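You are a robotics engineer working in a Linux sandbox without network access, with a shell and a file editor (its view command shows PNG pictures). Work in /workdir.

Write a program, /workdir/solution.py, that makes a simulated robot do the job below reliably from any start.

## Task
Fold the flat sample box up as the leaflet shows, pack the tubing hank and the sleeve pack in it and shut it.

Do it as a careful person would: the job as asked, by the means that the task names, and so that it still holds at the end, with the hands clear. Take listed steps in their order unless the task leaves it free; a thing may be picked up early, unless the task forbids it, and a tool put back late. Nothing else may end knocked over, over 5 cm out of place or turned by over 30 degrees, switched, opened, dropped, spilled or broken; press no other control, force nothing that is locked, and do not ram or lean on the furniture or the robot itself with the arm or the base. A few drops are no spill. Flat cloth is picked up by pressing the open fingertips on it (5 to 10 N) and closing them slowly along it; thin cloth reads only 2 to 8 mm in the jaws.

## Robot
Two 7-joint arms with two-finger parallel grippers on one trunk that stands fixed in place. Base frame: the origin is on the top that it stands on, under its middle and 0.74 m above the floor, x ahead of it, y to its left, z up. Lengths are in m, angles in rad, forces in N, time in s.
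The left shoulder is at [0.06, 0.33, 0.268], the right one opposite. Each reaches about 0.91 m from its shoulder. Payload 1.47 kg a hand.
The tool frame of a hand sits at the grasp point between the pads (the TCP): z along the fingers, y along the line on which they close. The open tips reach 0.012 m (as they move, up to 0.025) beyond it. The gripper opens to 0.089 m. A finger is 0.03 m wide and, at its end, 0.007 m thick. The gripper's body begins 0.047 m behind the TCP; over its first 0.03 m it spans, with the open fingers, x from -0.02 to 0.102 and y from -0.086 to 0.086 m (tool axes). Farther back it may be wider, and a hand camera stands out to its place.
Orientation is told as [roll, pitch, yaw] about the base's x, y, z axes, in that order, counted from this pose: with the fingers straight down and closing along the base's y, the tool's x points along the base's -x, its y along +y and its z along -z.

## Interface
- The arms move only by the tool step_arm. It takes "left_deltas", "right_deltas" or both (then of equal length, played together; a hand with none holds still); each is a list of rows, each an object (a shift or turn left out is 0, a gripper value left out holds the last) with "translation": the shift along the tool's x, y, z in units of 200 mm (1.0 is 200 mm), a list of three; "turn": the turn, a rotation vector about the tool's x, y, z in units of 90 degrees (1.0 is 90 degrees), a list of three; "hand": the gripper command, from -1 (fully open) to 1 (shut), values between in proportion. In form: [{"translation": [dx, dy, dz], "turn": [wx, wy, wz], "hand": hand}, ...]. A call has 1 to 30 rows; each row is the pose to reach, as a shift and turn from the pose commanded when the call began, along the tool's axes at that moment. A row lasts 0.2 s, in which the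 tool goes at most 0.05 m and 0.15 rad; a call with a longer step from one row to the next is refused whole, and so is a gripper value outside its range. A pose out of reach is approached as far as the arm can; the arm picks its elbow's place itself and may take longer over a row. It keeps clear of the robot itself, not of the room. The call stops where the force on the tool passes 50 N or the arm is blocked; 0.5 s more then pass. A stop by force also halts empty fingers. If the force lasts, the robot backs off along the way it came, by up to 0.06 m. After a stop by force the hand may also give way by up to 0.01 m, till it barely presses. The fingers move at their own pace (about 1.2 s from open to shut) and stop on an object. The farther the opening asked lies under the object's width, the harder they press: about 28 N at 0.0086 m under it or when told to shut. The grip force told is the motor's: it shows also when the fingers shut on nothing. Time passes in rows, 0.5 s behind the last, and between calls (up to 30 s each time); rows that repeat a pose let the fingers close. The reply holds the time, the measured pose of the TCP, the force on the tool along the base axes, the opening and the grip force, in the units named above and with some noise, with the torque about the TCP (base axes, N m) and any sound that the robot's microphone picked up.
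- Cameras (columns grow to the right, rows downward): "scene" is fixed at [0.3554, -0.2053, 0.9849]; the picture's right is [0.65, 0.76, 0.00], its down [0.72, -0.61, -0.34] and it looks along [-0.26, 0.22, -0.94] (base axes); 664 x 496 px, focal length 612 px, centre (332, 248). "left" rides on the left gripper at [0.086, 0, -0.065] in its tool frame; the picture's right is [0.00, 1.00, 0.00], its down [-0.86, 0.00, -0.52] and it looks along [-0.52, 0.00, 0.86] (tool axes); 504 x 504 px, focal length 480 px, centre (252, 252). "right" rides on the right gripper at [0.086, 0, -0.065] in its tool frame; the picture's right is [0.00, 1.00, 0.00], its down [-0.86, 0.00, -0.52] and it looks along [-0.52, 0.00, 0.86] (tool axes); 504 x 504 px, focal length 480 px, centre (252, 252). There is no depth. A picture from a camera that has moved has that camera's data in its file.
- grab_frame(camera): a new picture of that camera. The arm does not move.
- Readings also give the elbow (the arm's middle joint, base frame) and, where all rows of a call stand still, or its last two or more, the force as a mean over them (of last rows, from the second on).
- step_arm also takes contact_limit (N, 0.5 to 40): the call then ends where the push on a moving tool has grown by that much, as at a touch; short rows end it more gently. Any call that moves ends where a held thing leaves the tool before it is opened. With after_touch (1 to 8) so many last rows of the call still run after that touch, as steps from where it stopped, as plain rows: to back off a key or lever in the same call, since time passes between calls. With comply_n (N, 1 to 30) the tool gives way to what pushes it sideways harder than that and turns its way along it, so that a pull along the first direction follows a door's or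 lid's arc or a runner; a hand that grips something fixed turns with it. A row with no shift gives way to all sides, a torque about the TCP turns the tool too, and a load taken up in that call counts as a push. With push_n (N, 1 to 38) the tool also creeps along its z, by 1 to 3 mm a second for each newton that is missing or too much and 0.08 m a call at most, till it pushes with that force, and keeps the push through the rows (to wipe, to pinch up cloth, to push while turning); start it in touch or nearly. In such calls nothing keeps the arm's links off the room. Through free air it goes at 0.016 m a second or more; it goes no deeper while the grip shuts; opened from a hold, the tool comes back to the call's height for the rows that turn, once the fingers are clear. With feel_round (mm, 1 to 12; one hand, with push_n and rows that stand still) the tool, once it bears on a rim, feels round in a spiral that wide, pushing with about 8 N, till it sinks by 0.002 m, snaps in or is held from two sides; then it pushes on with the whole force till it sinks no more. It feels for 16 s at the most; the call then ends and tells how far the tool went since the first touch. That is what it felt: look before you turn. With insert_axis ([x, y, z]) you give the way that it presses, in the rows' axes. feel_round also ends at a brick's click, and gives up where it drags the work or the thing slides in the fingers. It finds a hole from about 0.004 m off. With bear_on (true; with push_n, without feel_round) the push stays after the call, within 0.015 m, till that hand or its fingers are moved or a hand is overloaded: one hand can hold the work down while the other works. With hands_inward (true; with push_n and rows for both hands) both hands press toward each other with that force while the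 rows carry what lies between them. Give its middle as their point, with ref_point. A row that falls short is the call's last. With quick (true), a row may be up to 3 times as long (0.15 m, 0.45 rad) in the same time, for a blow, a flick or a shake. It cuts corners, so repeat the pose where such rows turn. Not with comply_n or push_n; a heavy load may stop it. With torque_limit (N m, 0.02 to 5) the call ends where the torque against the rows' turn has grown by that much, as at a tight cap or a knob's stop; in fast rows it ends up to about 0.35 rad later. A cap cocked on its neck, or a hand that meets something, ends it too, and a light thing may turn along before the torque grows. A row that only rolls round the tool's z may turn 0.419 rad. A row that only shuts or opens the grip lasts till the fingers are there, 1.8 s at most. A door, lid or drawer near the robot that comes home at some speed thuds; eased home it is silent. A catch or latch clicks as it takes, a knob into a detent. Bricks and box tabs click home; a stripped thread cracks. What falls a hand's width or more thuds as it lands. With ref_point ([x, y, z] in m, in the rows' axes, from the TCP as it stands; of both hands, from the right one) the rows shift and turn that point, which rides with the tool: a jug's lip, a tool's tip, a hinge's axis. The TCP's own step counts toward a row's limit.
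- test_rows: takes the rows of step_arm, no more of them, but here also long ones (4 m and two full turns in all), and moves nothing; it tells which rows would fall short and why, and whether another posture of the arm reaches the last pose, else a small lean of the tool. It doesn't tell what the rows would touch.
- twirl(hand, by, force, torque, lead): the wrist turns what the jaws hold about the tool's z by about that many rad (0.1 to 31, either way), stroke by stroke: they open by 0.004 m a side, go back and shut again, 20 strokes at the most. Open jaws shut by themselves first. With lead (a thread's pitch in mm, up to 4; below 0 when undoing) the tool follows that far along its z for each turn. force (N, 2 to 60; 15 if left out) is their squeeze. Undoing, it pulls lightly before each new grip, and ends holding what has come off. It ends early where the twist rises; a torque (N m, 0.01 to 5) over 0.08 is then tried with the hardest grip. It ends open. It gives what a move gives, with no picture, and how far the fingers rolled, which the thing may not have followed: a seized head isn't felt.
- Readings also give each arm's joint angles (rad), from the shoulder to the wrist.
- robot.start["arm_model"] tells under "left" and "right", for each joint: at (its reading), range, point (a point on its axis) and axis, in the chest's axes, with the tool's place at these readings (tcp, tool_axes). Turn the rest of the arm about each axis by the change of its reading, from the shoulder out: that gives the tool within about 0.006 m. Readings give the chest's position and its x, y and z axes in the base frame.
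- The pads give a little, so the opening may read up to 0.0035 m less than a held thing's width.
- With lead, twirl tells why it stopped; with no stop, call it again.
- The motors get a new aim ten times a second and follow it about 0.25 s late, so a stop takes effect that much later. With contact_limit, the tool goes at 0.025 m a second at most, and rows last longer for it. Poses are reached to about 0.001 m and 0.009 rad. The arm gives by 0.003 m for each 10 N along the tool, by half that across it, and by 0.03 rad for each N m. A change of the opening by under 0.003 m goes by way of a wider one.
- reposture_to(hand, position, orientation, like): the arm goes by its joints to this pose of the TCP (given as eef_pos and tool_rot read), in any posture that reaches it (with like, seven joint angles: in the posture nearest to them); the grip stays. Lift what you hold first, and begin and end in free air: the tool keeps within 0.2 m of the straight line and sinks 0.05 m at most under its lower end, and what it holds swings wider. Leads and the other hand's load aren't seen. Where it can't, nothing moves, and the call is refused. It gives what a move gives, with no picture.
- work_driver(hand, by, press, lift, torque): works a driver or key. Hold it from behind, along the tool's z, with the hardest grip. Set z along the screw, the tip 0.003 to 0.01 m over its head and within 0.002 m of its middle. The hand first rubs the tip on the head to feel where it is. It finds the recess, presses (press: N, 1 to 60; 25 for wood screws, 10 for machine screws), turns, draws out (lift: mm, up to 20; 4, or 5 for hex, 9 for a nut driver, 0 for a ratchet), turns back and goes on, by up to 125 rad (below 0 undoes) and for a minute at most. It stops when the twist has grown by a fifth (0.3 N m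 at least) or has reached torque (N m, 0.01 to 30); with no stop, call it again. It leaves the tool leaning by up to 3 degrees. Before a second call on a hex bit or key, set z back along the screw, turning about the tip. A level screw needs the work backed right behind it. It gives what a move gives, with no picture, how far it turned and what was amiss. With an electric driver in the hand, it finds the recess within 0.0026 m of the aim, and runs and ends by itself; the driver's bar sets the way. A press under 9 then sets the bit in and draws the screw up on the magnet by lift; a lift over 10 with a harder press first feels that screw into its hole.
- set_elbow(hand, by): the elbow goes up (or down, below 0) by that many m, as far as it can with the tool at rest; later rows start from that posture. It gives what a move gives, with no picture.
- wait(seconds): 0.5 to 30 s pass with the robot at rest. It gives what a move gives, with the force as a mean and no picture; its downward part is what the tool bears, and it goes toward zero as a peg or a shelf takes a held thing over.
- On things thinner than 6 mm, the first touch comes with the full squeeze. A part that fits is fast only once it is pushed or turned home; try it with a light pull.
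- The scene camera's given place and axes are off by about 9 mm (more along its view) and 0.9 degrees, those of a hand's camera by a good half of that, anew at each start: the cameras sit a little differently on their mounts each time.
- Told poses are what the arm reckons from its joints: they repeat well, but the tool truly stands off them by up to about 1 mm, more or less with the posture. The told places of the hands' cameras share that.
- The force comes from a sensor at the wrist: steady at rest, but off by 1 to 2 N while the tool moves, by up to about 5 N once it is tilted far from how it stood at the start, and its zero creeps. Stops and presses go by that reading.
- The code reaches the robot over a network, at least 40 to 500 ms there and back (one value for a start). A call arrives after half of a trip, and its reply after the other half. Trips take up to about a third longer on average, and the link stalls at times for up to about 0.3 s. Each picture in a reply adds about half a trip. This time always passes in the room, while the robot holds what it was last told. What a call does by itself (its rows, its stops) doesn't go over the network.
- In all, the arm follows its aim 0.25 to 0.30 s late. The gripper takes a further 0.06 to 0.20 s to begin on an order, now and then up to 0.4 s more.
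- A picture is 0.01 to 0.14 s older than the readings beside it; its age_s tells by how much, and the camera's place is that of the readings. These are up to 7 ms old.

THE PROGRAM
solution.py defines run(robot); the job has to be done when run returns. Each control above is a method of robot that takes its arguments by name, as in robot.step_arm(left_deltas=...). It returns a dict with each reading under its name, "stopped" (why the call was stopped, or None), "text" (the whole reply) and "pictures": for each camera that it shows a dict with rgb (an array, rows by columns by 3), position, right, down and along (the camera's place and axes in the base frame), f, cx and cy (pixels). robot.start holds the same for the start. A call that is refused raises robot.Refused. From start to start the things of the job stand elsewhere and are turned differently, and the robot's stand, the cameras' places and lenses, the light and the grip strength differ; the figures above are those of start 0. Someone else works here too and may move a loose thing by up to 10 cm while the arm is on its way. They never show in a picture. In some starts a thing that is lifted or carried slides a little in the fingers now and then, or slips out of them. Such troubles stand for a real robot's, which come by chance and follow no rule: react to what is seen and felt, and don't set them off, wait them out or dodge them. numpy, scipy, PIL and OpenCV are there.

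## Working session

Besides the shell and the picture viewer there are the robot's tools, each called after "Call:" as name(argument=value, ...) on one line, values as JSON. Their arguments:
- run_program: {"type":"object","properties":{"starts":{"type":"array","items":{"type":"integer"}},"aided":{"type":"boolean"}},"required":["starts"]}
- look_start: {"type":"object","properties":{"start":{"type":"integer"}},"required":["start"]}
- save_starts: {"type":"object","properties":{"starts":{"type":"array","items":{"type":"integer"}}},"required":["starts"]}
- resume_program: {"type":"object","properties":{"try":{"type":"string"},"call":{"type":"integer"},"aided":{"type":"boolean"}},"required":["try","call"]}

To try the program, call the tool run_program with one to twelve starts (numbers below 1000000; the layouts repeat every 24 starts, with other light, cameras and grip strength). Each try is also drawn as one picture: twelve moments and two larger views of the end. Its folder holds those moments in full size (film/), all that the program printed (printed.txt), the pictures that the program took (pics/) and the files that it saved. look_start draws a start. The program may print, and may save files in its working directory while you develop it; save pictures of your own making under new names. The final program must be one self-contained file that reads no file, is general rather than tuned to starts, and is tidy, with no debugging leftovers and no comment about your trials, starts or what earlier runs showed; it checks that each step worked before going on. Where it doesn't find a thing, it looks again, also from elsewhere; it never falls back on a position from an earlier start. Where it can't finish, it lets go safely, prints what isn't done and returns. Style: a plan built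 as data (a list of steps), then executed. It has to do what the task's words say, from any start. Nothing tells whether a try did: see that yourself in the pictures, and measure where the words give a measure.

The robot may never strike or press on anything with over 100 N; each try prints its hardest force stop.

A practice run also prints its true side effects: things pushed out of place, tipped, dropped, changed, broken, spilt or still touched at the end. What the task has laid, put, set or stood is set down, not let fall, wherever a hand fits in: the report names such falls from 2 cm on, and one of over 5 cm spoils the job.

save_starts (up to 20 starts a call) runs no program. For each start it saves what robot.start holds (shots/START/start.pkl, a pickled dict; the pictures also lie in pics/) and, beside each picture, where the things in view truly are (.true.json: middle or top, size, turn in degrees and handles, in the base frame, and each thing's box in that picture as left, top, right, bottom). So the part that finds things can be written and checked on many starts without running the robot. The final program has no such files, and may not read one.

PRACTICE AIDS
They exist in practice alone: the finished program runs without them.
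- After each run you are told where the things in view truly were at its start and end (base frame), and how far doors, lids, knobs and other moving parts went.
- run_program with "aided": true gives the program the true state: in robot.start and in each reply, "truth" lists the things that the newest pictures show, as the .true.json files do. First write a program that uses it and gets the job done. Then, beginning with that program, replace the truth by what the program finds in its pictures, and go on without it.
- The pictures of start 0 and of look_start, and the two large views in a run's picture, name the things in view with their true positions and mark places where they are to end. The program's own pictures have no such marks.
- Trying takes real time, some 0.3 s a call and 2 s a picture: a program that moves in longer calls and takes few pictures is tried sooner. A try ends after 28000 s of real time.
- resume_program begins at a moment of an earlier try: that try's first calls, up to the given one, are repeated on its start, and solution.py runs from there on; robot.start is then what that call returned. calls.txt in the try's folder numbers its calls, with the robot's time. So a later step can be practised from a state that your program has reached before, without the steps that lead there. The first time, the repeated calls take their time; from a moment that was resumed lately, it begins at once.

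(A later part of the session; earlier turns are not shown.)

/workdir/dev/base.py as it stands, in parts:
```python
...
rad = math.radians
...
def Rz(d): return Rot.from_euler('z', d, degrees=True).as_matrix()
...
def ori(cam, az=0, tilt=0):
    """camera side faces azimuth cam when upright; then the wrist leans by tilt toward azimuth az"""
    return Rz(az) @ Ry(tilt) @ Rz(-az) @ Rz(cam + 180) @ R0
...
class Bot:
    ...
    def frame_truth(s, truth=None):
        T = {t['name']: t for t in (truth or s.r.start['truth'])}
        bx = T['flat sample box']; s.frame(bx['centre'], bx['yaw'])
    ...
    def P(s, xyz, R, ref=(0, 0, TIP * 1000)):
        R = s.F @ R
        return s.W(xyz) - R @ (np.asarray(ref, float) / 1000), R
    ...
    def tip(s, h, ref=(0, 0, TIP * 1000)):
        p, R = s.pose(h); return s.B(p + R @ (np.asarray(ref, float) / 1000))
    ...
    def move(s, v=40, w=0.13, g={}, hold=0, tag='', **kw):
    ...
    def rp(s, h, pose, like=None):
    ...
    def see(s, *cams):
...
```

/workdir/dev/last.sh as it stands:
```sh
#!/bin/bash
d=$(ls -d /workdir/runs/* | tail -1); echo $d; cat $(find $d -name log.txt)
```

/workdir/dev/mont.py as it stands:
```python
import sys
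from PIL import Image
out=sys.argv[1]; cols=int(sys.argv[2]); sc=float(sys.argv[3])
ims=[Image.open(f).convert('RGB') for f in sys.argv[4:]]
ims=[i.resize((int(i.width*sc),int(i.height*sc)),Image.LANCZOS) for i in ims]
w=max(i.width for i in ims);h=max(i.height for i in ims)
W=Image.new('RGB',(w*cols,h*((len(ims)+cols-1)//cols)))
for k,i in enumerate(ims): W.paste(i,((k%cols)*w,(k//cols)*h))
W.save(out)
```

Call:
run_program(starts=[16], aided=true)

```text
start 16: the program ran to its end; ended at 62 s after 37 calls; force stops 0; side effects: none; picture: runs/020_start16/film.png
truly, at the start (base frame, m): flat sample box middle [0.22, -0.092, 0.002], turned 75.0 degrees; tubing hank middle [0.225, -0.339, 0.009], turned 159.0 degrees; flat sample box inside top [0.219, -0.091, 0.003], turned 75.0 degrees; sleeve pack middle [0.143, 0.097, 0.013], turned 112.0 degrees; flat sample box right front ear middle [0.328, -0.016, 0.002], turned to -0.0 degrees (shut 90.0, open 0.0); flat sample box inner wall middle [0.345, -0.125, 0.002], turned to 0.0 degrees (shut 90.0, open 0.0); flat sample box wall top middle [0.323, -0.119, 0.002], turned to -0.0 degrees (shut 90.0, open 0.0); flat sample box front wall middle [0.301, -0.113, 0.002], turned to -0.0 degrees (shut 90.0, open 0.0); flat sample box right side middle [0.246, 0.006, 0.002], turned to 0.0 degrees (shut 90.0, open 0.0); flat sample box left front ear middle [0.277, -0.211, 0.002], turned to -0.0 degrees (shut 90.0, open 0.0); flat sample box right back ear middle [0.166, 0.027, 0.002], turned to 0.0 degrees (shut 90.0, open 0.0); flat sample box left side middle [0.195, -0.19, 0.002], turned to 0.0 degrees (shut 90.0, open 0.0); flat sample box back wall middle [0.139, -0.071, 0.002], turned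 to -0.0 degrees (shut 90.0, open 0.0); flat sample box left back ear middle [0.114, -0.168, 0.002], turned to 0.0 degrees (shut 90.0, open 0.0); flat sample box right lid wing middle [0.084, 0.038, 0.002], turned to 0.0 degrees (shut 90.0, open 0.0); flat sample box lid middle [0.063, -0.051, 0.002], turned to -0.0 degrees (shut 90.0, open 0.0)
truly, at the end (base frame, m): flat sample box middle [0.256, -0.083, 0.002], turned 76.0 degrees; tubing hank middle [0.225, -0.339, 0.009], turned 159.0 degrees; flat sample box inside top [0.254, -0.083, 0.003], turned 76.0 degrees; sleeve pack middle [0.139, 0.115, 0.013], turned 115.0 degrees; flat sample box front wall middle [0.337, -0.103, 0.002], turned to 0.2 degrees (shut 90.0, open 0.0); flat sample box back wall middle [0.174, -0.063, 0.002], turned to 0.0 degrees (shut 90.0, open 0.0); flat sample box right side middle [0.28, 0.015, 0.002], turned to 0.8 degrees (shut 90.0, open 0.0); flat sample box left side middle [0.231, -0.181, 0.002], turned to 0.2 degrees (shut 90.0, open 0.0); flat sample box wall top middle [0.359, -0.109, 0.002], turned to -0.0 degrees (shut 90.0, open 0.0); flat sample box inner wall middle [0.381, -0.114, 0.002], turned to -0.0 degrees (shut 90.0, open 0.0); flat sample box right front ear middle [0.362, -0.006, 0.002], turned to 0.0 degrees (shut 90.0, open 0.0); flat sample box left back ear middle [0.151, -0.161, 0.002], turned to 0.5 degrees (shut 90.0, open 0.0); flat sample box left front ear middle [0.314, -0.201, 0.002], turned to -0.0 degrees (shut 90.0, open 0.0); flat sample box lid middle [0.098, -0.044, 0.002], turned to -0.0 degrees (shut 90.0, open 0.0); flat sample box left lid wing middle [0.074, -0.132, 0.002], turned to 0.0 degrees (shut 90.0, open 0.0); flat sample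 box lid flap middle [0.026, -0.027, 0.002], turned to -0.0 degrees (shut 90.0, open 0.0)
truly, parts that move: flat sample box right front ear turns from 90 (shut) to 0 (open) degrees: -0 at the start, -0 to -0 on the way, 0 at the end; flat sample box inner wall turns from 90 (shut) to 0 (open) degrees: 0 at the start, 0 to 0 on the way, -0 at the end; flat sample box wall top turns from 90 (shut) to 0 (open) degrees: -0 at the start, -0 to -0 on the way, -0 at the end; flat sample box front wall turns from 90 (shut) to 0 (open) degrees: -0 at the start, -0 to 0.2 on the way, 0.2 at the end; flat sample box right side turns from 90 (shut) to 0 (open) degrees: 0 at the start, 0 to 0.8 on the way, 0.8 at the end; flat sample box left front ear turns from 90 (shut) to 0 (open) degrees: -0 at the start, -0 to -0 on the way, -0 at the end; flat sample box right back ear turns from 90 (shut) to 0 (open) degrees: 0 at the start, 0 to 1.3 on the way, 1.1 at the end; flat sample box left side turns from 90 (shut) to 0 (open) degrees: 0 at the start, 0 to 0.2 on the way, 0.2 at the end
```

```bash
cd /workdir; dev/last.sh | grep -v SEE | sed -E "s/gap.*//; s/tip.*F/F/" | tail -32 | paste - - - - 
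```

```text
#6  l F [ 0.   0.3 -0.2] 	1 (40, 0) 0 5 ([20.0, -1.0, 2.0], 76.0, 0) 75.0	#8  l F [1.5 2.2 6.2] 	#9  l F [-2.5  0.6  5.6] 
#10  l F [-0.   0.1 -0.2] 	3 (40, 0) 0 5 ([28.0, -2.0, 2.0], 77.0, 0) 76.0	#12  l F [ 3.2  4.2 15.9] 	#13  l F [ 5.  -0.1 13.1] 
#14  l F [-0.2 -0.4  0. ] 	7 (-40, 0) 0 5 ([-37.0, -1.0, 2.0], 75.0, 0) 77.0	#16  l F [2.2 1.8 6.9] 	#17  l F [1.9 0.2 6.5] 
#18  l F [-0.1 -0.1 -0.1] 	3 (-40, 0) 0 40 ([-23.0, -1.0, 2.0], 74.0, 0) 75.0	#20  l F [1.5 1.3 5.8] 	#23  l F [-2.6  1.   6.9] 
#24  l F [ 0.1 -0.1  0. ] 	3 (40, 0) 0 1 ([32.0, -0.0, 2.0], 76.0, 0) 74.0	#26  l F [1.2 1.9 6.1] 	#27  l F [-0.7 -0.1  5.2] 
#28  l F [-0.3  0.  -0.1] 	3 (0, 0) -20 5 ([-1.0, -1.0, 2.0], 75.0, 0) 76.0	#30  l F [0.8 1.5 6.2] 	#31  l F [0.3 3.5 8.7] 
#32  l F [ 0.1 -0.1 -0.1] 	3 (0, -30) 0 5 ([-1.0, -24.0, 2.0], 75.0, 0) 75.0	#34  l F [ 3.6  3.6 15.2] 	#35  l F [ 0.6 -0.4  8.8] 
  stopped stopped in row 2 (left hand): the held t	#36  l F [-2.4  0.4  3.1] 	   q [1.141, 0.302, -0.016, 2.297, 0.003, 0.531, -1.93] ["left joints allow a turn about the tool's z of: [1.92, -5.585]", 'stopped in row 2 (left hand): the held thing left the tool; the commanded pose is now the measured one']	7 (0, 0) 20 5 ([-2.0, -1.0, 2.0], 76.0, 0) 75.0
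```

```bash
cd /workdir; ls; cat dev/base.py; ls dev runs
```

```text
dev
pics
runs
shots
solution.py
start0
import numpy as np, cv2, math, json
from scipy.spatial.transform import Rotation as Rot
np.set_printoptions(precision=1, suppress=True)
R0 = np.diag([-1.0, 1.0, -1.0])
TIP = 0.0245
rad = math.radians
def unit(v):
    v = np.asarray(v, float); return v / np.linalg.norm(v)
def rpy_to_R(a):
    return Rot.from_euler('xyz', a).as_matrix() @ R0
def R_to_rpy(R):
    return Rot.from_matrix(R @ R0.T).as_euler('xyz')
def Rz(d): return Rot.from_euler('z', d, degrees=True).as_matrix()
def Ry(d): return Rot.from_euler('y', d, degrees=True).as_matrix()
def Rx(d): return Rot.from_euler('x', d, degrees=True).as_matrix()
CAM_P = np.array([0.086, 0, -0.065])
CAM_R = np.column_stack([[0, 1, 0], [-0.855, 0, -0.5186], [-0.5186, 0, 0.855]])
def look_pose(eye, target, down):
    a = unit(np.asarray(target, float) - eye); d = np.asarray(down, float); d = unit(d - a * (d @ a))
    C = np.column_stack([np.cross(d, a), d, a])
    R = Rot.from_matrix(C @ np.linalg.inv(CAM_R)).as_matrix()
    return np.asarray(eye) - R @ CAM_P, R
def ori(cam, az=0, tilt=0):
    """camera side faces azimuth cam when upright; then the wrist leans by tilt toward azimuth az"""
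    return Rz(az) @ Ry(tilt) @ Rz(-az) @ Rz(cam + 180) @ R0
def tip_len(gap):
    s = (gap / 2 - 0.04446 + 0.035465) / 0.055
    return 0.055 * math.sqrt(1 - s * s) + 0.059098 + 0.0615 - 0.1498
SHORT = {'right side': 'RS', 'left side': 'LS', 'right front ear': 'RFE', 'left front ear': 'LFE', 'right back ear': 'RBE', 'left back ear': 'LBE',
         'front wall': 'FW', 'wall top': 'WT', 'inner wall': 'IW', 'back wall': 'BW', 'lid': 'LID', 'lid flap': 'FLAP', 'right lid wing': 'RW', 'left lid wing': 'LW'}
LOG = open('log.txt', 'w')
def log(*a):
    print(*a, file=LOG, flush=True)
class Bot:
    def __init__(s, robot):
        s.r = robot; s.last = robot.start; s.cmd = {}; s.o = np.zeros(3); s.F = np.eye(3); s.n = 0
        for h in ('left', 'right'): s.sync(h)
    def frame(s, c, yaw):
        s.o = np.array([c[0], c[1], 0.0]); s.F = Rz(yaw); s.yaw = yaw
    def frame_truth(s, truth=None):
        T = {t['name']: t for t in (truth or s.r.start['truth'])}
        bx = T['flat sample box']; s.frame(bx['centre'], bx['yaw'])
    def W(s, p): return s.o + s.F @ (np.asarray(p, float) / 1000)
    def B(s, p): return s.F.T @ (np.asarray(p) - s.o) * 1000
    def P(s, xyz, R, ref=(0, 0, TIP * 1000)):
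        R = s.F @ R
        return s.W(xyz) - R @ (np.asarray(ref, float) / 1000), R
    def pose(s, h):
        return np.array(s.last[h + '_eef_pos']), rpy_to_R(s.last[h + '_tool_rot'])
    def tip(s, h, ref=(0, 0, TIP * 1000)):
        p, R = s.pose(h); return s.B(p + R @ (np.asarray(ref, float) / 1000))
    def force(s, h): return s.F.T @ np.array(s.last.get(h + '_mean force', s.last[h + '_force']))
    def sync(s, h): s.cmd[h] = s.pose(h)
    def steps(s, a, b, v, w):
        rv = Rot.from_matrix(a[1].T @ b[1]).as_rotvec()
        return max(1, math.ceil(np.linalg.norm(b[0] - a[0]) / v), math.ceil(np.linalg.norm(rv) / w))
    def interp(s, a, b, n):
        rv = Rot.from_matrix(a[1].T @ b[1]).as_rotvec(); out = []
        ta, tb = a[0] + a[1][:, 2] * TIP, b[0] + b[1][:, 2] * TIP
        for k in range(1, n + 1):
            R = a[1] @ Rot.from_rotvec(rv * k / n).as_matrix()
            out.append((ta + (tb - ta) * k / n - R[:, 2] * TIP, R))
        return out
    def rows(s, h, poses, g=None):
        p0, R = s.cmd[h]; out = []
        for p, Q in poses:
            row = {'translation': list(map(float, R.T @ (p - p0) / 0.2)), 'turn': list(map(float, Rot.from_matrix(R.T @ Q).as_rotvec() / (math.pi / 2)))}
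            if g is not None: row['hand'] = g
            out.append(row)
        return out
    def move(s, v=40, w=0.13, g={}, hold=0, tag='', **kw):
        paths = {h: kw.pop(h) for h in ('left', 'right') if h in kw}
        paths = {h: (p if isinstance(p, list) else [p]) for h, p in paths.items()}
        cur = {h: s.cmd[h] for h in paths}; seq = {h: [] for h in paths}
        for k in range(max(map(len, paths.values()))):
            nxt = {h: p[min(k, len(p) - 1)] for h, p in paths.items()}
            n = max(s.steps(cur[h], nxt[h], v / 1000, w) for h in paths)
            for h in paths: seq[h] += s.interp(cur[h], nxt[h], n)
            cur = nxt
        for h in paths: seq[h] += [cur[h]] * hold
        N = len(next(iter(seq.values())))
        for i in range(0, N, 20):
            s.last = s.r.step_arm(**{h + '_deltas': s.rows(h, seq[h][i:i + 20], g.get(h)) for h in paths}, **kw); s.n += 1
            for h in paths: s.cmd[h] = seq[h][i:i + 20][-1]
            if s.last['stopped']:
                log('  stopped', s.last['stopped'][:40])
                for h in ('left', 'right'): s.sync(h)
                break
        for h in paths:
            q, Q = s.pose(h)
            e = s.F.T @ (q + Q[:, 2] * TIP - cur[h][0] - cur[h][1][:, 2] * TIP) * 1000
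            ea = np.linalg.norm(Rot.from_matrix(Q.T @ cur[h][1]).as_rotvec())
            log(f'#{s.n}', tag, h[0], 'tip', s.tip(h), 'err', e, '%.3f' % ea, 'F', s.force(h), 'gap %.1f' % (s.last[h + '_finger_gap'] * 1000))
            if np.linalg.norm(e) > 10 or ea > 0.06: s.sync(h); log('   q', s.last[h + '_joint angles'], [l for l in s.last['text'].split('\n') if not l.startswith(('left_', 'right_', 'chest', 'time'))])
        for l in s.last['text'].split('\n'):
            if 'sound' in l or 'click' in l or 'heard' in l: log('   ', l)
        return s.last
    def grip(s, h, gap):
        s.move(**{h: s.cmd[h]}, g={h: 1 - 2 * gap / 88.7}, tag='grip')
    def rp(s, h, pose, like=None):
        s.n += 1
        try:
            kw = {} if like is None else {'like': like}
            s.last = s.r.reposture_to(hand=h, position=list(map(float, pose[0])), orientation=list(map(float, R_to_rpy(pose[1]))), **kw); s.sync(h)
            log(f'#{s.n} rp', h[0], s.tip(h), s.last[h + '_joint angles'], s.last['stopped'])
            return True
        except s.r.Refused as e:
            log('refused', e); return False
    def see(s, *cams):
        out = {}
        for c in cams:
            r = s.r.grab_frame(camera=c); s.n += 1
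            for t in r.get('truth', []):
                n = t['name'].replace('flat sample box ', '')
                if n in SHORT: out[SHORT[n]] = round(t['now'])
                if n == 'flat sample box': out['box'] = (np.round(s.B(t['centre'])).tolist(), t['yaw'], t['tilt']); s.seen = t
        log(f'#{s.n} SEE', out)
        return out
dev:
base.py
e1.py
e2.py
e3.py
e4.py
kin.py
last.sh
mont.py
ortho.py

runs:
003_start0
004_start13
005_start13
006_start0
007_start0
008_start5
009_start3
010_start3
011_start3
012_start3
013_start3
014_start3
015_start3
016_start3
017_start3
018_start3
019_start3
020_start16
```

View /workdir/start0/pics/000_scene.png

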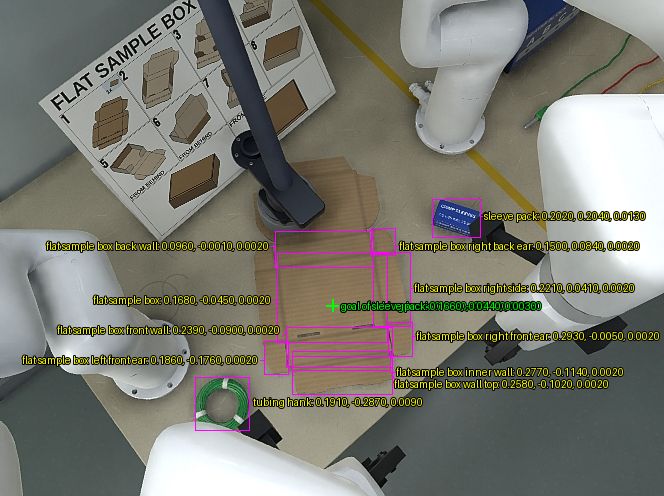

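```bash
cd /workdir; ls -la pics | head -50; cat dev/e3.py dev/e4.py; cat dev/kin.py; cat dev/ortho.py; cat shots/3/pics/000_scene.true.json | head -c 5000
```

```text
total 14560
drwxr-xr-x 2 agent agent    4096 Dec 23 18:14 .
drwxr-xr-x 7 agent agent    4096 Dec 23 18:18 ..
-rw-r--r-- 1 agent agent 1185740 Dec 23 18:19 a.png
-rw-r--r-- 1 agent agent  841714 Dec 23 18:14 b.png
-rw-r--r-- 1 agent agent  658713 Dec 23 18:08 box0.png
-rw-r--r-- 1 agent agent 1039176 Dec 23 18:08 leaf0.png
-rw-r--r-- 1 agent agent 5547108 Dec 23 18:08 m0.png
-rw-r--r-- 1 agent agent 5617396 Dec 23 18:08 m1.png
def run(robot):
    b = Bot(robot)
    b.go('left', [0.35, 0.3, 0.3])
    rp(b, 'right', [0.42, -0.1, 0.2], R0)
    b.go('right', [0.42, -0.1, 0.2], g=1); b.go('right', [0.42, -0.1, 0.2], g=1)
    rp(b, 'left', *look_pose(np.array([0.42, 0.15, 0.2]), [0.42, -0.1, 0.23], [0, 0, 1])); robot.grab_frame(camera='left')
    b.go('right', [0.42, -0.1, 0.2], rpy_to_R([0,0,-math.pi/2]));  robot.grab_frame(camera='left')
    b.go('right', [0.42, -0.1, 0.2], g=-1); robot.grab_frame(camera='left')
    robot.grab_frame(camera='right')
def run(robot):
    b = Bot(robot); b.frame_truth(); P = b.P
    Lo = ori(90); O = (0, 0, 12)
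    b.rp('left', P([0, 0, 100], Lo))
    b.move(left=P([0, 0, 12], Lo, O), hold=2)
    b.move(left=P([0, 0, -2], Lo, O), contact_limit=4, v=2)
    z = b.tip('left', O)[2]
    for dz, d, a, v in ((1, (40, 0), 0, 5), (3, (40, 0), 0, 5), (7, (-40, 0), 0, 5), (3, (-40, 0), 0, 40), (3, (40, 0), 0, 1), (3, (0, 0), -20, 5), (3, (0,-30), 0, 5), (7, (0,0), 20, 5)):
        b.move(left=[P([0, 0, 10], Lo, O), P([0, 0, z - dz], Lo, O)], hold=2, v=8)
        b.move(left=P([*d, z - dz], Rz(a) @ Lo, O), v=v, w=0.05, hold=2)
        b.move(left=P([*d, 50], Rz(a) @ Lo, O))
        log(dz, d, a, v, b.see('left')['box'], b.yaw); b.frame(b.seen['centre'], b.seen['yaw'])
import numpy as np, pickle
from scipy.spatial.transform import Rotation as Rot
def rotm(a, t):
    K = np.array([[0, -a[2], a[1]], [a[2], 0, -a[0]], [-a[1], a[0], 0]])
    return np.eye(3) + np.sin(t) * K + (1 - np.cos(t)) * K @ K
class Kin:
    def __init__(s, start, h):
        m = start['arm_model'][h]; c = np.array(start['chest position'])
        s.q0 = np.array(m['at']); s.lim = np.array(m['range'])
        s.P = np.array(m['point']) + c; s.A = np.array([a / np.linalg.norm(a) for a in np.array(m['axis'])])
        s.t = np.array(m['tcp']) + c; s.R = Rot.from_matrix(np.array(m['tool_axes']).T).as_matrix()
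    def fk(s, q):
        R = np.eye(3); t = np.zeros(3); P = []; A = []
        for i in range(7):
            P.append(R @ s.P[i] + t); A.append(R @ s.A[i])
            Q = rotm(s.A[i], q[i] - s.q0[i])
            t = t + R @ (s.P[i] - Q @ s.P[i]); R = R @ Q
        return R @ s.t + t, R @ s.R, np.array(P), np.array(A)
if __name__ == '__main__':
    d = pickle.load(open('/workdir/shots/0/start.pkl', 'rb'))
    np.set_printoptions(precision=4, suppress=True)
    for h in ('left', 'right'):
        k = Kin(d, h)
        p, R, P, A = k.fk(np.zeros(7)); print(h, p, '\n', R, '\n', np.c_[P, A])
    k = Kin(d, 'left'); print(k.fk([-0.588, -1.016, 1.262, 2.44, 0.984, 1.328, 1.665])[0])
    k = Kin(d, 'right'); print(k.fk([2.182, -1.229, -1.899, 2.932, -0.038, 1.094, -2.019])[0])
import json,numpy as np,cv2,math,glob
def load(f):
    c=json.load(open(f[:-4]+'.json')); c={k:np.array(v) for k,v in c.items()}; c['rgb']=cv2.imread(f)[:,:,::-1].copy(); return c
def proj(c,P):
    d=P-c['position']; z=d@c['along']
    return np.stack([c['cx']+c['f']*(d@c['right'])/z, c['cy']+c['f']*(d@c['down'])/z],-1)
def ortho(c,o,yaw,xr,yr,res,z=0.003):
    X=np.array([math.cos(yaw),math.sin(yaw),0]);Y=np.array([-X[1],X[0],0])
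    xs=np.arange(xr[0],xr[1],res);ys=np.arange(yr[1],yr[0],-res)
    P=np.array([o[0],o[1],z])+xs[None,:,None]*X+ys[:,None,None]*Y
    uv=proj(c,P).astype(np.float32)
    return cv2.remap(c['rgb'],uv[...,0]-0.5,uv[...,1]-0.5,cv2.INTER_CUBIC)
{"time_s": 0.0, "things": [{"name": "flat sample box", "centre": [0.197, -0.048, 0.002], "size": [0.163, 0.128, 0.003], "yaw": 94.0, "tilt": 0, "foot_top_z": [0.0, 0.003], "box": [268, 245, 366, 320]}, {"name": "tubing hank", "centre": [0.203, -0.279, 0.009], "size": [0.084, 0.084, 0.017], "yaw": -18.0, "tilt": 0, "foot_top_z": [0.0, 0.017], "box": [155, 254, 205, 304]}, {"name": "flat sample box inside", "top": [0.195, -0.048, 0.003], "size": [0.136, 0.091], "yaw": 94.0}, {"name": "sleeve pack", "centre": [0.032, 0.187, 0.013], "size": [0.07, 0.04, 0.025], "yaw": 43.0, "tilt": 0, "foot_top_z": [0.0, 0.025], "box": [432, 171, 478, 218]}, {"name": "flat sample box right front ear", "centre": [0.276, 0.058, 0.002], "handles": [[0.294, 0.055, 0.002]], "moves": "turns", "axis": [0.06, -1.0, 0.0], "pivot": [0.251, 0.057, 0.002], "now": -0.0, "shut_open": [90.0, 0.0], "box": [367, 316, 388, 347]}, {"name": "flat sample box inner wall", "centre": [0.326, -0.04, 0.002], "handles": [[0.337, -0.039, 0.002]], "moves": "turns", "axis": [0.06, -1.0, 0.0], "pivot": [0.307, -0.041, 0.002], "now": 0.0, "shut_open": [90.0, 0.0], "box": [270, 346, 364, 372]}, {"name": "flat sample box wall top", "centre": [0.304, -0.041, 0.002], "moves": "turns", "axis": [0.06, -1.0, 0.0], "pivot": [0.3, -0.042, 0.002], "now": -0.0, "shut_open": [90.0, 0.0], "box": [270, 342, 364, 348]}, {"name": "flat sample box front wall", "centre": [0.281, -0.043, 0.002], "moves": "turns", "axis": [0.06, -1.0, 0.0], "pivot": [0.261, -0.044, 0.002], "now": -0.0, "shut_open": [90.0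, 0.0], "box": [267, 319, 367, 345]}, {"name": "flat sample box right side", "centre": [0.191, 0.053, 0.002], "moves": "turns", "axis": [1.0, 0.06, 0.0], "pivot": [0.192, 0.033, 0.002], "now": 0.0, "shut_open": [90.0, 0.0], "box": [363, 246, 388, 317]}, {"name": "flat sample box left front ear", "centre": [0.288, -0.144, 0.002], "handles": [[0.306, -0.134, 0.002]], "moves": "turns", "axis": [0.06, -1.0, 0.0], "pivot": [0.264, -0.146, 0.002], "now": -0.0, "shut_open": [90.0, 0.0], "box": [246, 318, 266, 349]}, {"name": "flat sample box right back ear", "centre": [0.108, 0.047, 0.002], "handles": [[0.092, 0.042, 0.002]], "moves": "turns", "axis": [-0.06, 1.0, 0.0], "pivot": [0.13, 0.05, 0.002], "now": 0.0, "shut_open": [90.0, 0.0], "box": [364, 220, 384, 246]}, {"name": "flat sample box left side", "centre": [0.203, -0.149, 0.002], "moves": "turns", "axis": [-1.0, -0.06, 0.0], "pivot": [0.202, -0.129, 0.002], "now": 0.0, "shut_open": [90.0, 0.0], "box": [245, 247, 268, 320]}, {"name": "flat sample box back wall", "centre": [0.113, -0.053, 0.002], "moves": "turns", "axis": [-0.06, 1.0, 0.0], "pivot": [0.133, -0.052, 0.002], "now": -0.0, "shut_open": [90.0, 0.0], "box": [268, 222, 363, 246]}, {"name": "flat sample box left back ear", "centre": [0.121, -0.154, 0.002], "handles": [[0.104, -0.147, 0.002]], "moves": "turns", "axis": [-0.06, 1.0, 0.0], "pivot": [0.143, -0.154, 0.002], "now": 0.0, "shut_open": [90.0, 0.0], "box": [247, 222, 267, 248]}]}
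```

View /workdir/pics/leaf0.png

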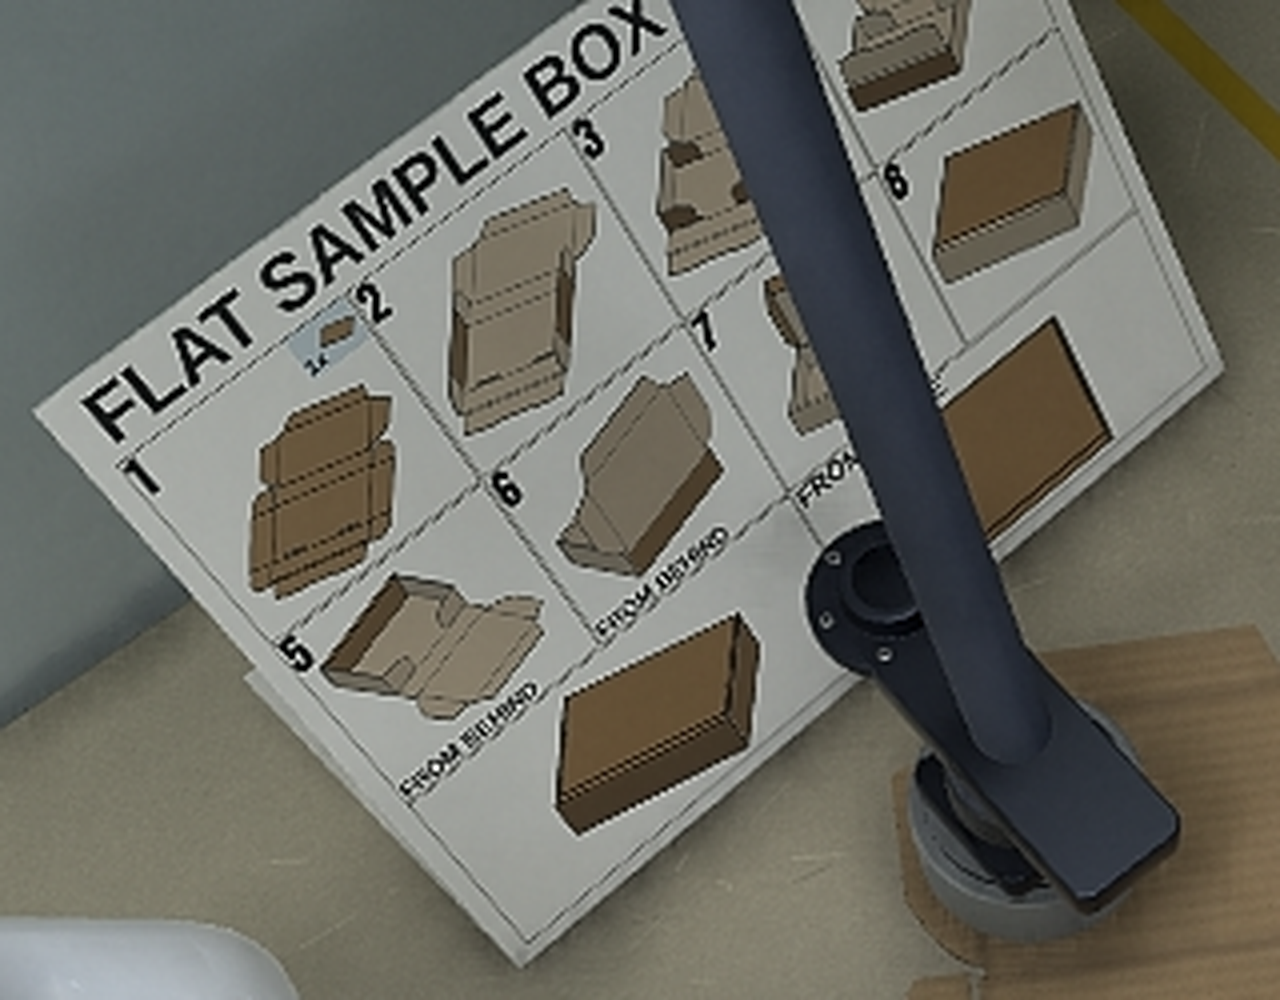

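```bash
cd /workdir; ls runs/*/pics | head -120; cat runs/020_start16/calls.txt | head -20
```

```text
runs/003_start0/pics:
000_left.json
000_left.png
000_right.json
000_right.png
000_scene.json
000_scene.png
003_right.json
003_right.png
006_right.json
006_right.png
008_right.json
008_right.png
009_scene.json
009_scene.png

runs/004_start13/pics:
000_left.json
000_left.png
000_right.json
000_right.png
000_scene.json
000_scene.png
003_left.json
003_left.png
006_left.json
006_left.png

runs/005_start13/pics:
000_left.json
000_left.png
000_right.json
000_right.png
000_scene.json
000_scene.png
003_left.json
003_left.png
006_left.json
006_left.png
008_left.json
008_left.png
010_left.json
010_left.png
013_left.json
013_left.png
015_left.json
015_left.png
017_left.json
017_left.png
025_right.json
025_right.png
028_right.json
028_right.png
030_right.json
030_right.png
032_right.json
032_right.png

runs/006_start0/pics:
000_left.json
000_left.png
000_right.json
000_right.png
000_scene.json
000_scene.png
007_left.json
007_left.png
009_left.json
009_left.png
012_left.json
012_left.png
015_left.json
015_left.png

runs/007_start0/pics:
000_left.json
000_left.png
000_right.json
000_right.png
000_scene.json
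000_scene.png
007_left.json
007_left.png
009_left.json
009_left.png
012_left.json
012_left.png
015_left.json
015_left.png

runs/008_start5/pics:
000_left.json
000_left.png
000_right.json
000_right.png
000_scene.json
000_scene.png
008_left.json
008_left.png
010_left.json
010_left.png
013_left.json
013_left.png
014_right.json
014_right.png

runs/009_start3/pics:
000_left.json
000_left.png
000_right.json
000_right.png
000_scene.json
000_scene.png
015_right.json
015_right.png
017_right.json
017_right.png
019_right.json
019_right.png
022_right.json
1 1.4 s reposture_to
2 3.0 s step_arm
3 5.0 s step_arm
4 6.5 s step_arm
5 9.1 s step_arm
6 10.1 s step_arm
7 10.2 s grab_frame
8 12.9 s step_arm
9 15.5 s step_arm
10 17.4 s step_arm
11 17.4 s grab_frame
12 20.1 s step_arm
13 22.8 s step_arm
14 23.8 s step_arm
15 23.9 s grab_frame
16 26.6 s step_arm
17 27.8 s step_arm
18 29.0 s step_arm
19 29.1 s grab_frame
20 31.8 s step_arm
```

```bash
cd /workdir; python3 dev/mont.py pics/a.png 3 1.0 runs/003_start0/pics/003_right.png runs/003_start0/pics/006_right.png runs/003_start0/pics/008_right.png runs/004_start13/pics/003_left.png runs/004_start13/pics/006_left.png runs/005_start13/pics/006_left.png
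```

```text
(no output)
```

View /workdir/pics/a.png

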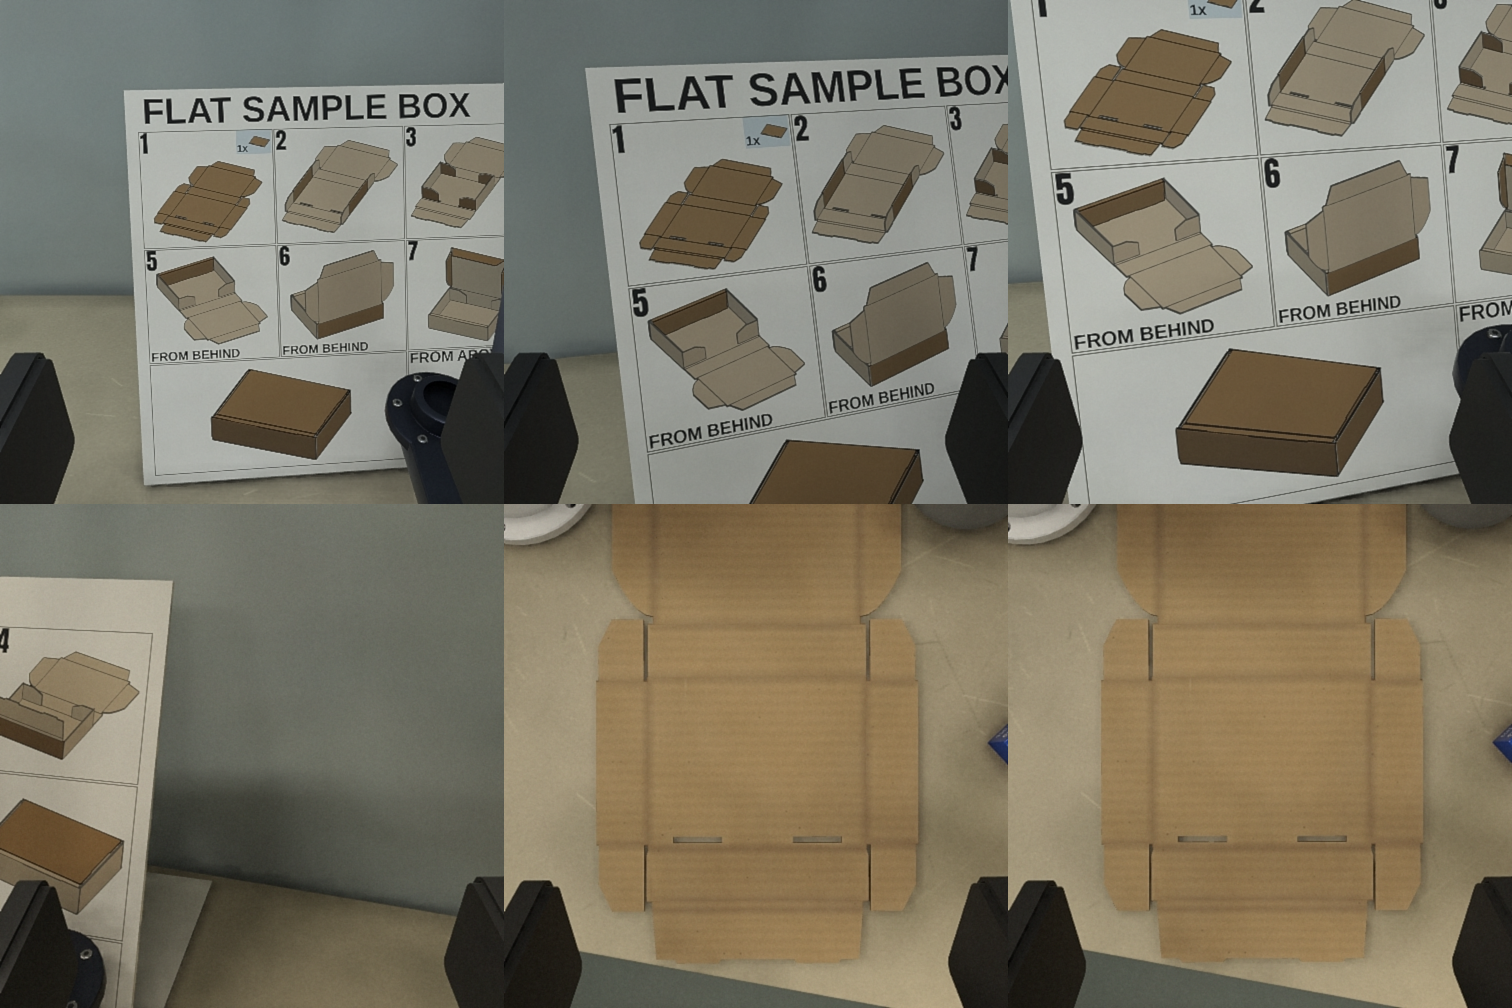

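```bash
cd /workdir; cat > dev/x1.py <<'EOF'
sind = lambda a: math.sin(rad(a)); cosd = lambda a: math.cos(rad(a))
HAND = {1: 'left', -1: 'right'}
def azs(s): return 0 if s > 0 else 180
def hold(b, s, xy, tilt=25, az=None, cam=None, press=7, z=3):
    h = HAND[s]; az = azs(s) if az is None else az; cam = az if cam is None else cam
    R = ori(cam, az, tilt)
    low = max((R @ np.array([sx * 15.5, sy * 6.5, 0]))[2] * -1 for sx in (-1, 1) for sy in (-1, 1))
    b.move(**{h: [b.P([*xy, 75], R), b.P([*xy, z + low + 3], R)]}, g={h: 1}, tag='hold')
    b.move(**{h: b.P([*xy, z + low - press], R)}, v=4, hold=2, tag='press')
def up(b, s, z=80):
    h = HAND[s]; p, R = b.cmd[h]; t = b.tip(h)
    b.move(**{h: (p + [0, 0, (z - t[2]) / 1000], R)}, v=25, tag='up')
def raise_panel(b, s, az, u0, L, v0=0, amax=135, over=6, r=30, first=40, cam=None):
    h = HAND[s]; R = ori(az if cam is None else cam); D = Rz(az)
    Q = lambda u, z: b.P(D @ [u + 15.5, v0, z], R)
    b.move(**{h: [Q(u0 + L + 6, 70), Q(u0 + L + 6, 8)]}, g={h: 1}, tag='above')
    b.move(**{h: [Q(u0 + L + 5, 0.5), Q(u0 + L - over, 0.5)]}, v=3, hold=1, tag='edge')
    b.move(**{h: [Q(u0 + (L - over) * cosd(a), 0.5 + (L - over) * sind(a)) for a in np.arange(3, first + 1, 3)]}, v=4, tag='lift')
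    b.move(**{h: [Q(u0 + L + 6, (L - over) * sind(first)), Q(u0 + L + 6, 1.5)]}, v=10, tag='again')
    path = []
    for a in range(10, amax + 1, 5):
        if a <= 90: path.append(Q(u0 + L * cosd(a) + 1.5 * sind(a) - 1.5, min(r, max(1.5, L * sind(a) - 5))))
        else: path.append(Q(u0 + r * cosd(a) + 1.5 * sind(a) - 1.5, 1.5 + r * sind(a) - 1.5 * cosd(a)))
    b.move(**{h: path}, v=5, hold=1, tag='fold')
    b.move(**{h: [Q(u0 + 5, r + 3), Q(u0 + 22, r + 3), Q(u0 + 25, 70)]}, v=10, tag='off')
def ear(b, s, e, amax=145, side=77):
    """s: side sign, e: -1 front, +1 back"""
    h = HAND[s]; R = ori(azs(s)); path = []
    for a in range(-10, amax + 1, 10):
        zc = 30 if a < 90 else 18
        hx = 81.5 + zc / math.tan(rad(side))
        d = np.array([-sind(a), cosd(a)]); n = np.array([cosd(a), sind(a)])
        sup = max(15.5 * abs(n[0]) + 6.5 * abs(n[1]), 8 * abs(n[0]) + 12.5 * abs(n[1]))
        c = np.array([hx, 60.7]) + 28 * d + n * (1.5 + sup)
        path.append([s * c[0], e * c[1], 15])
    b.move(**{h: [b.P([*path[0][:2], 70], R), b.P(path[0], R)]}, tag='ear0')
    b.move(**{h: [b.P(p, R) for p in path]}, v=10, hold=1, tag='ear')
    b.move(**{h: b.P([*path[-1][:2], 75], R)}, v=15, tag='earup')
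def run(robot):
    b = Bot(robot); b.frame_truth(); P = b.P
    b.rp('left', P([150, 0, 100], ori(0))); b.rp('right', P([-150, 0, 100], ori(180)))
    for s in (1, -1):
        hold(b, -s, (-s * 10, 0))
        raise_panel(b, s, azs(s), 81.5, 39)
        b.see(HAND[s])
        ear(b, s, -1); ear(b, s, 1)
        b.move(**{HAND[s]: P([s * 130, 0, 100], ori(azs(s)))})
        b.see(HAND[s])
        up(b, -s)
        b.move(**{HAND[-s]: P([-s * 150, 0, 100], ori(azs(-s)))})
    b.see('left', 'right')
EOF
cat dev/base.py dev/x1.py > solution.py; cat dev/last.sh
```

```text
#!/bin/bash
d=$(ls -d /workdir/runs/* | tail -1); echo $d; cat $(find $d -name log.txt)
```

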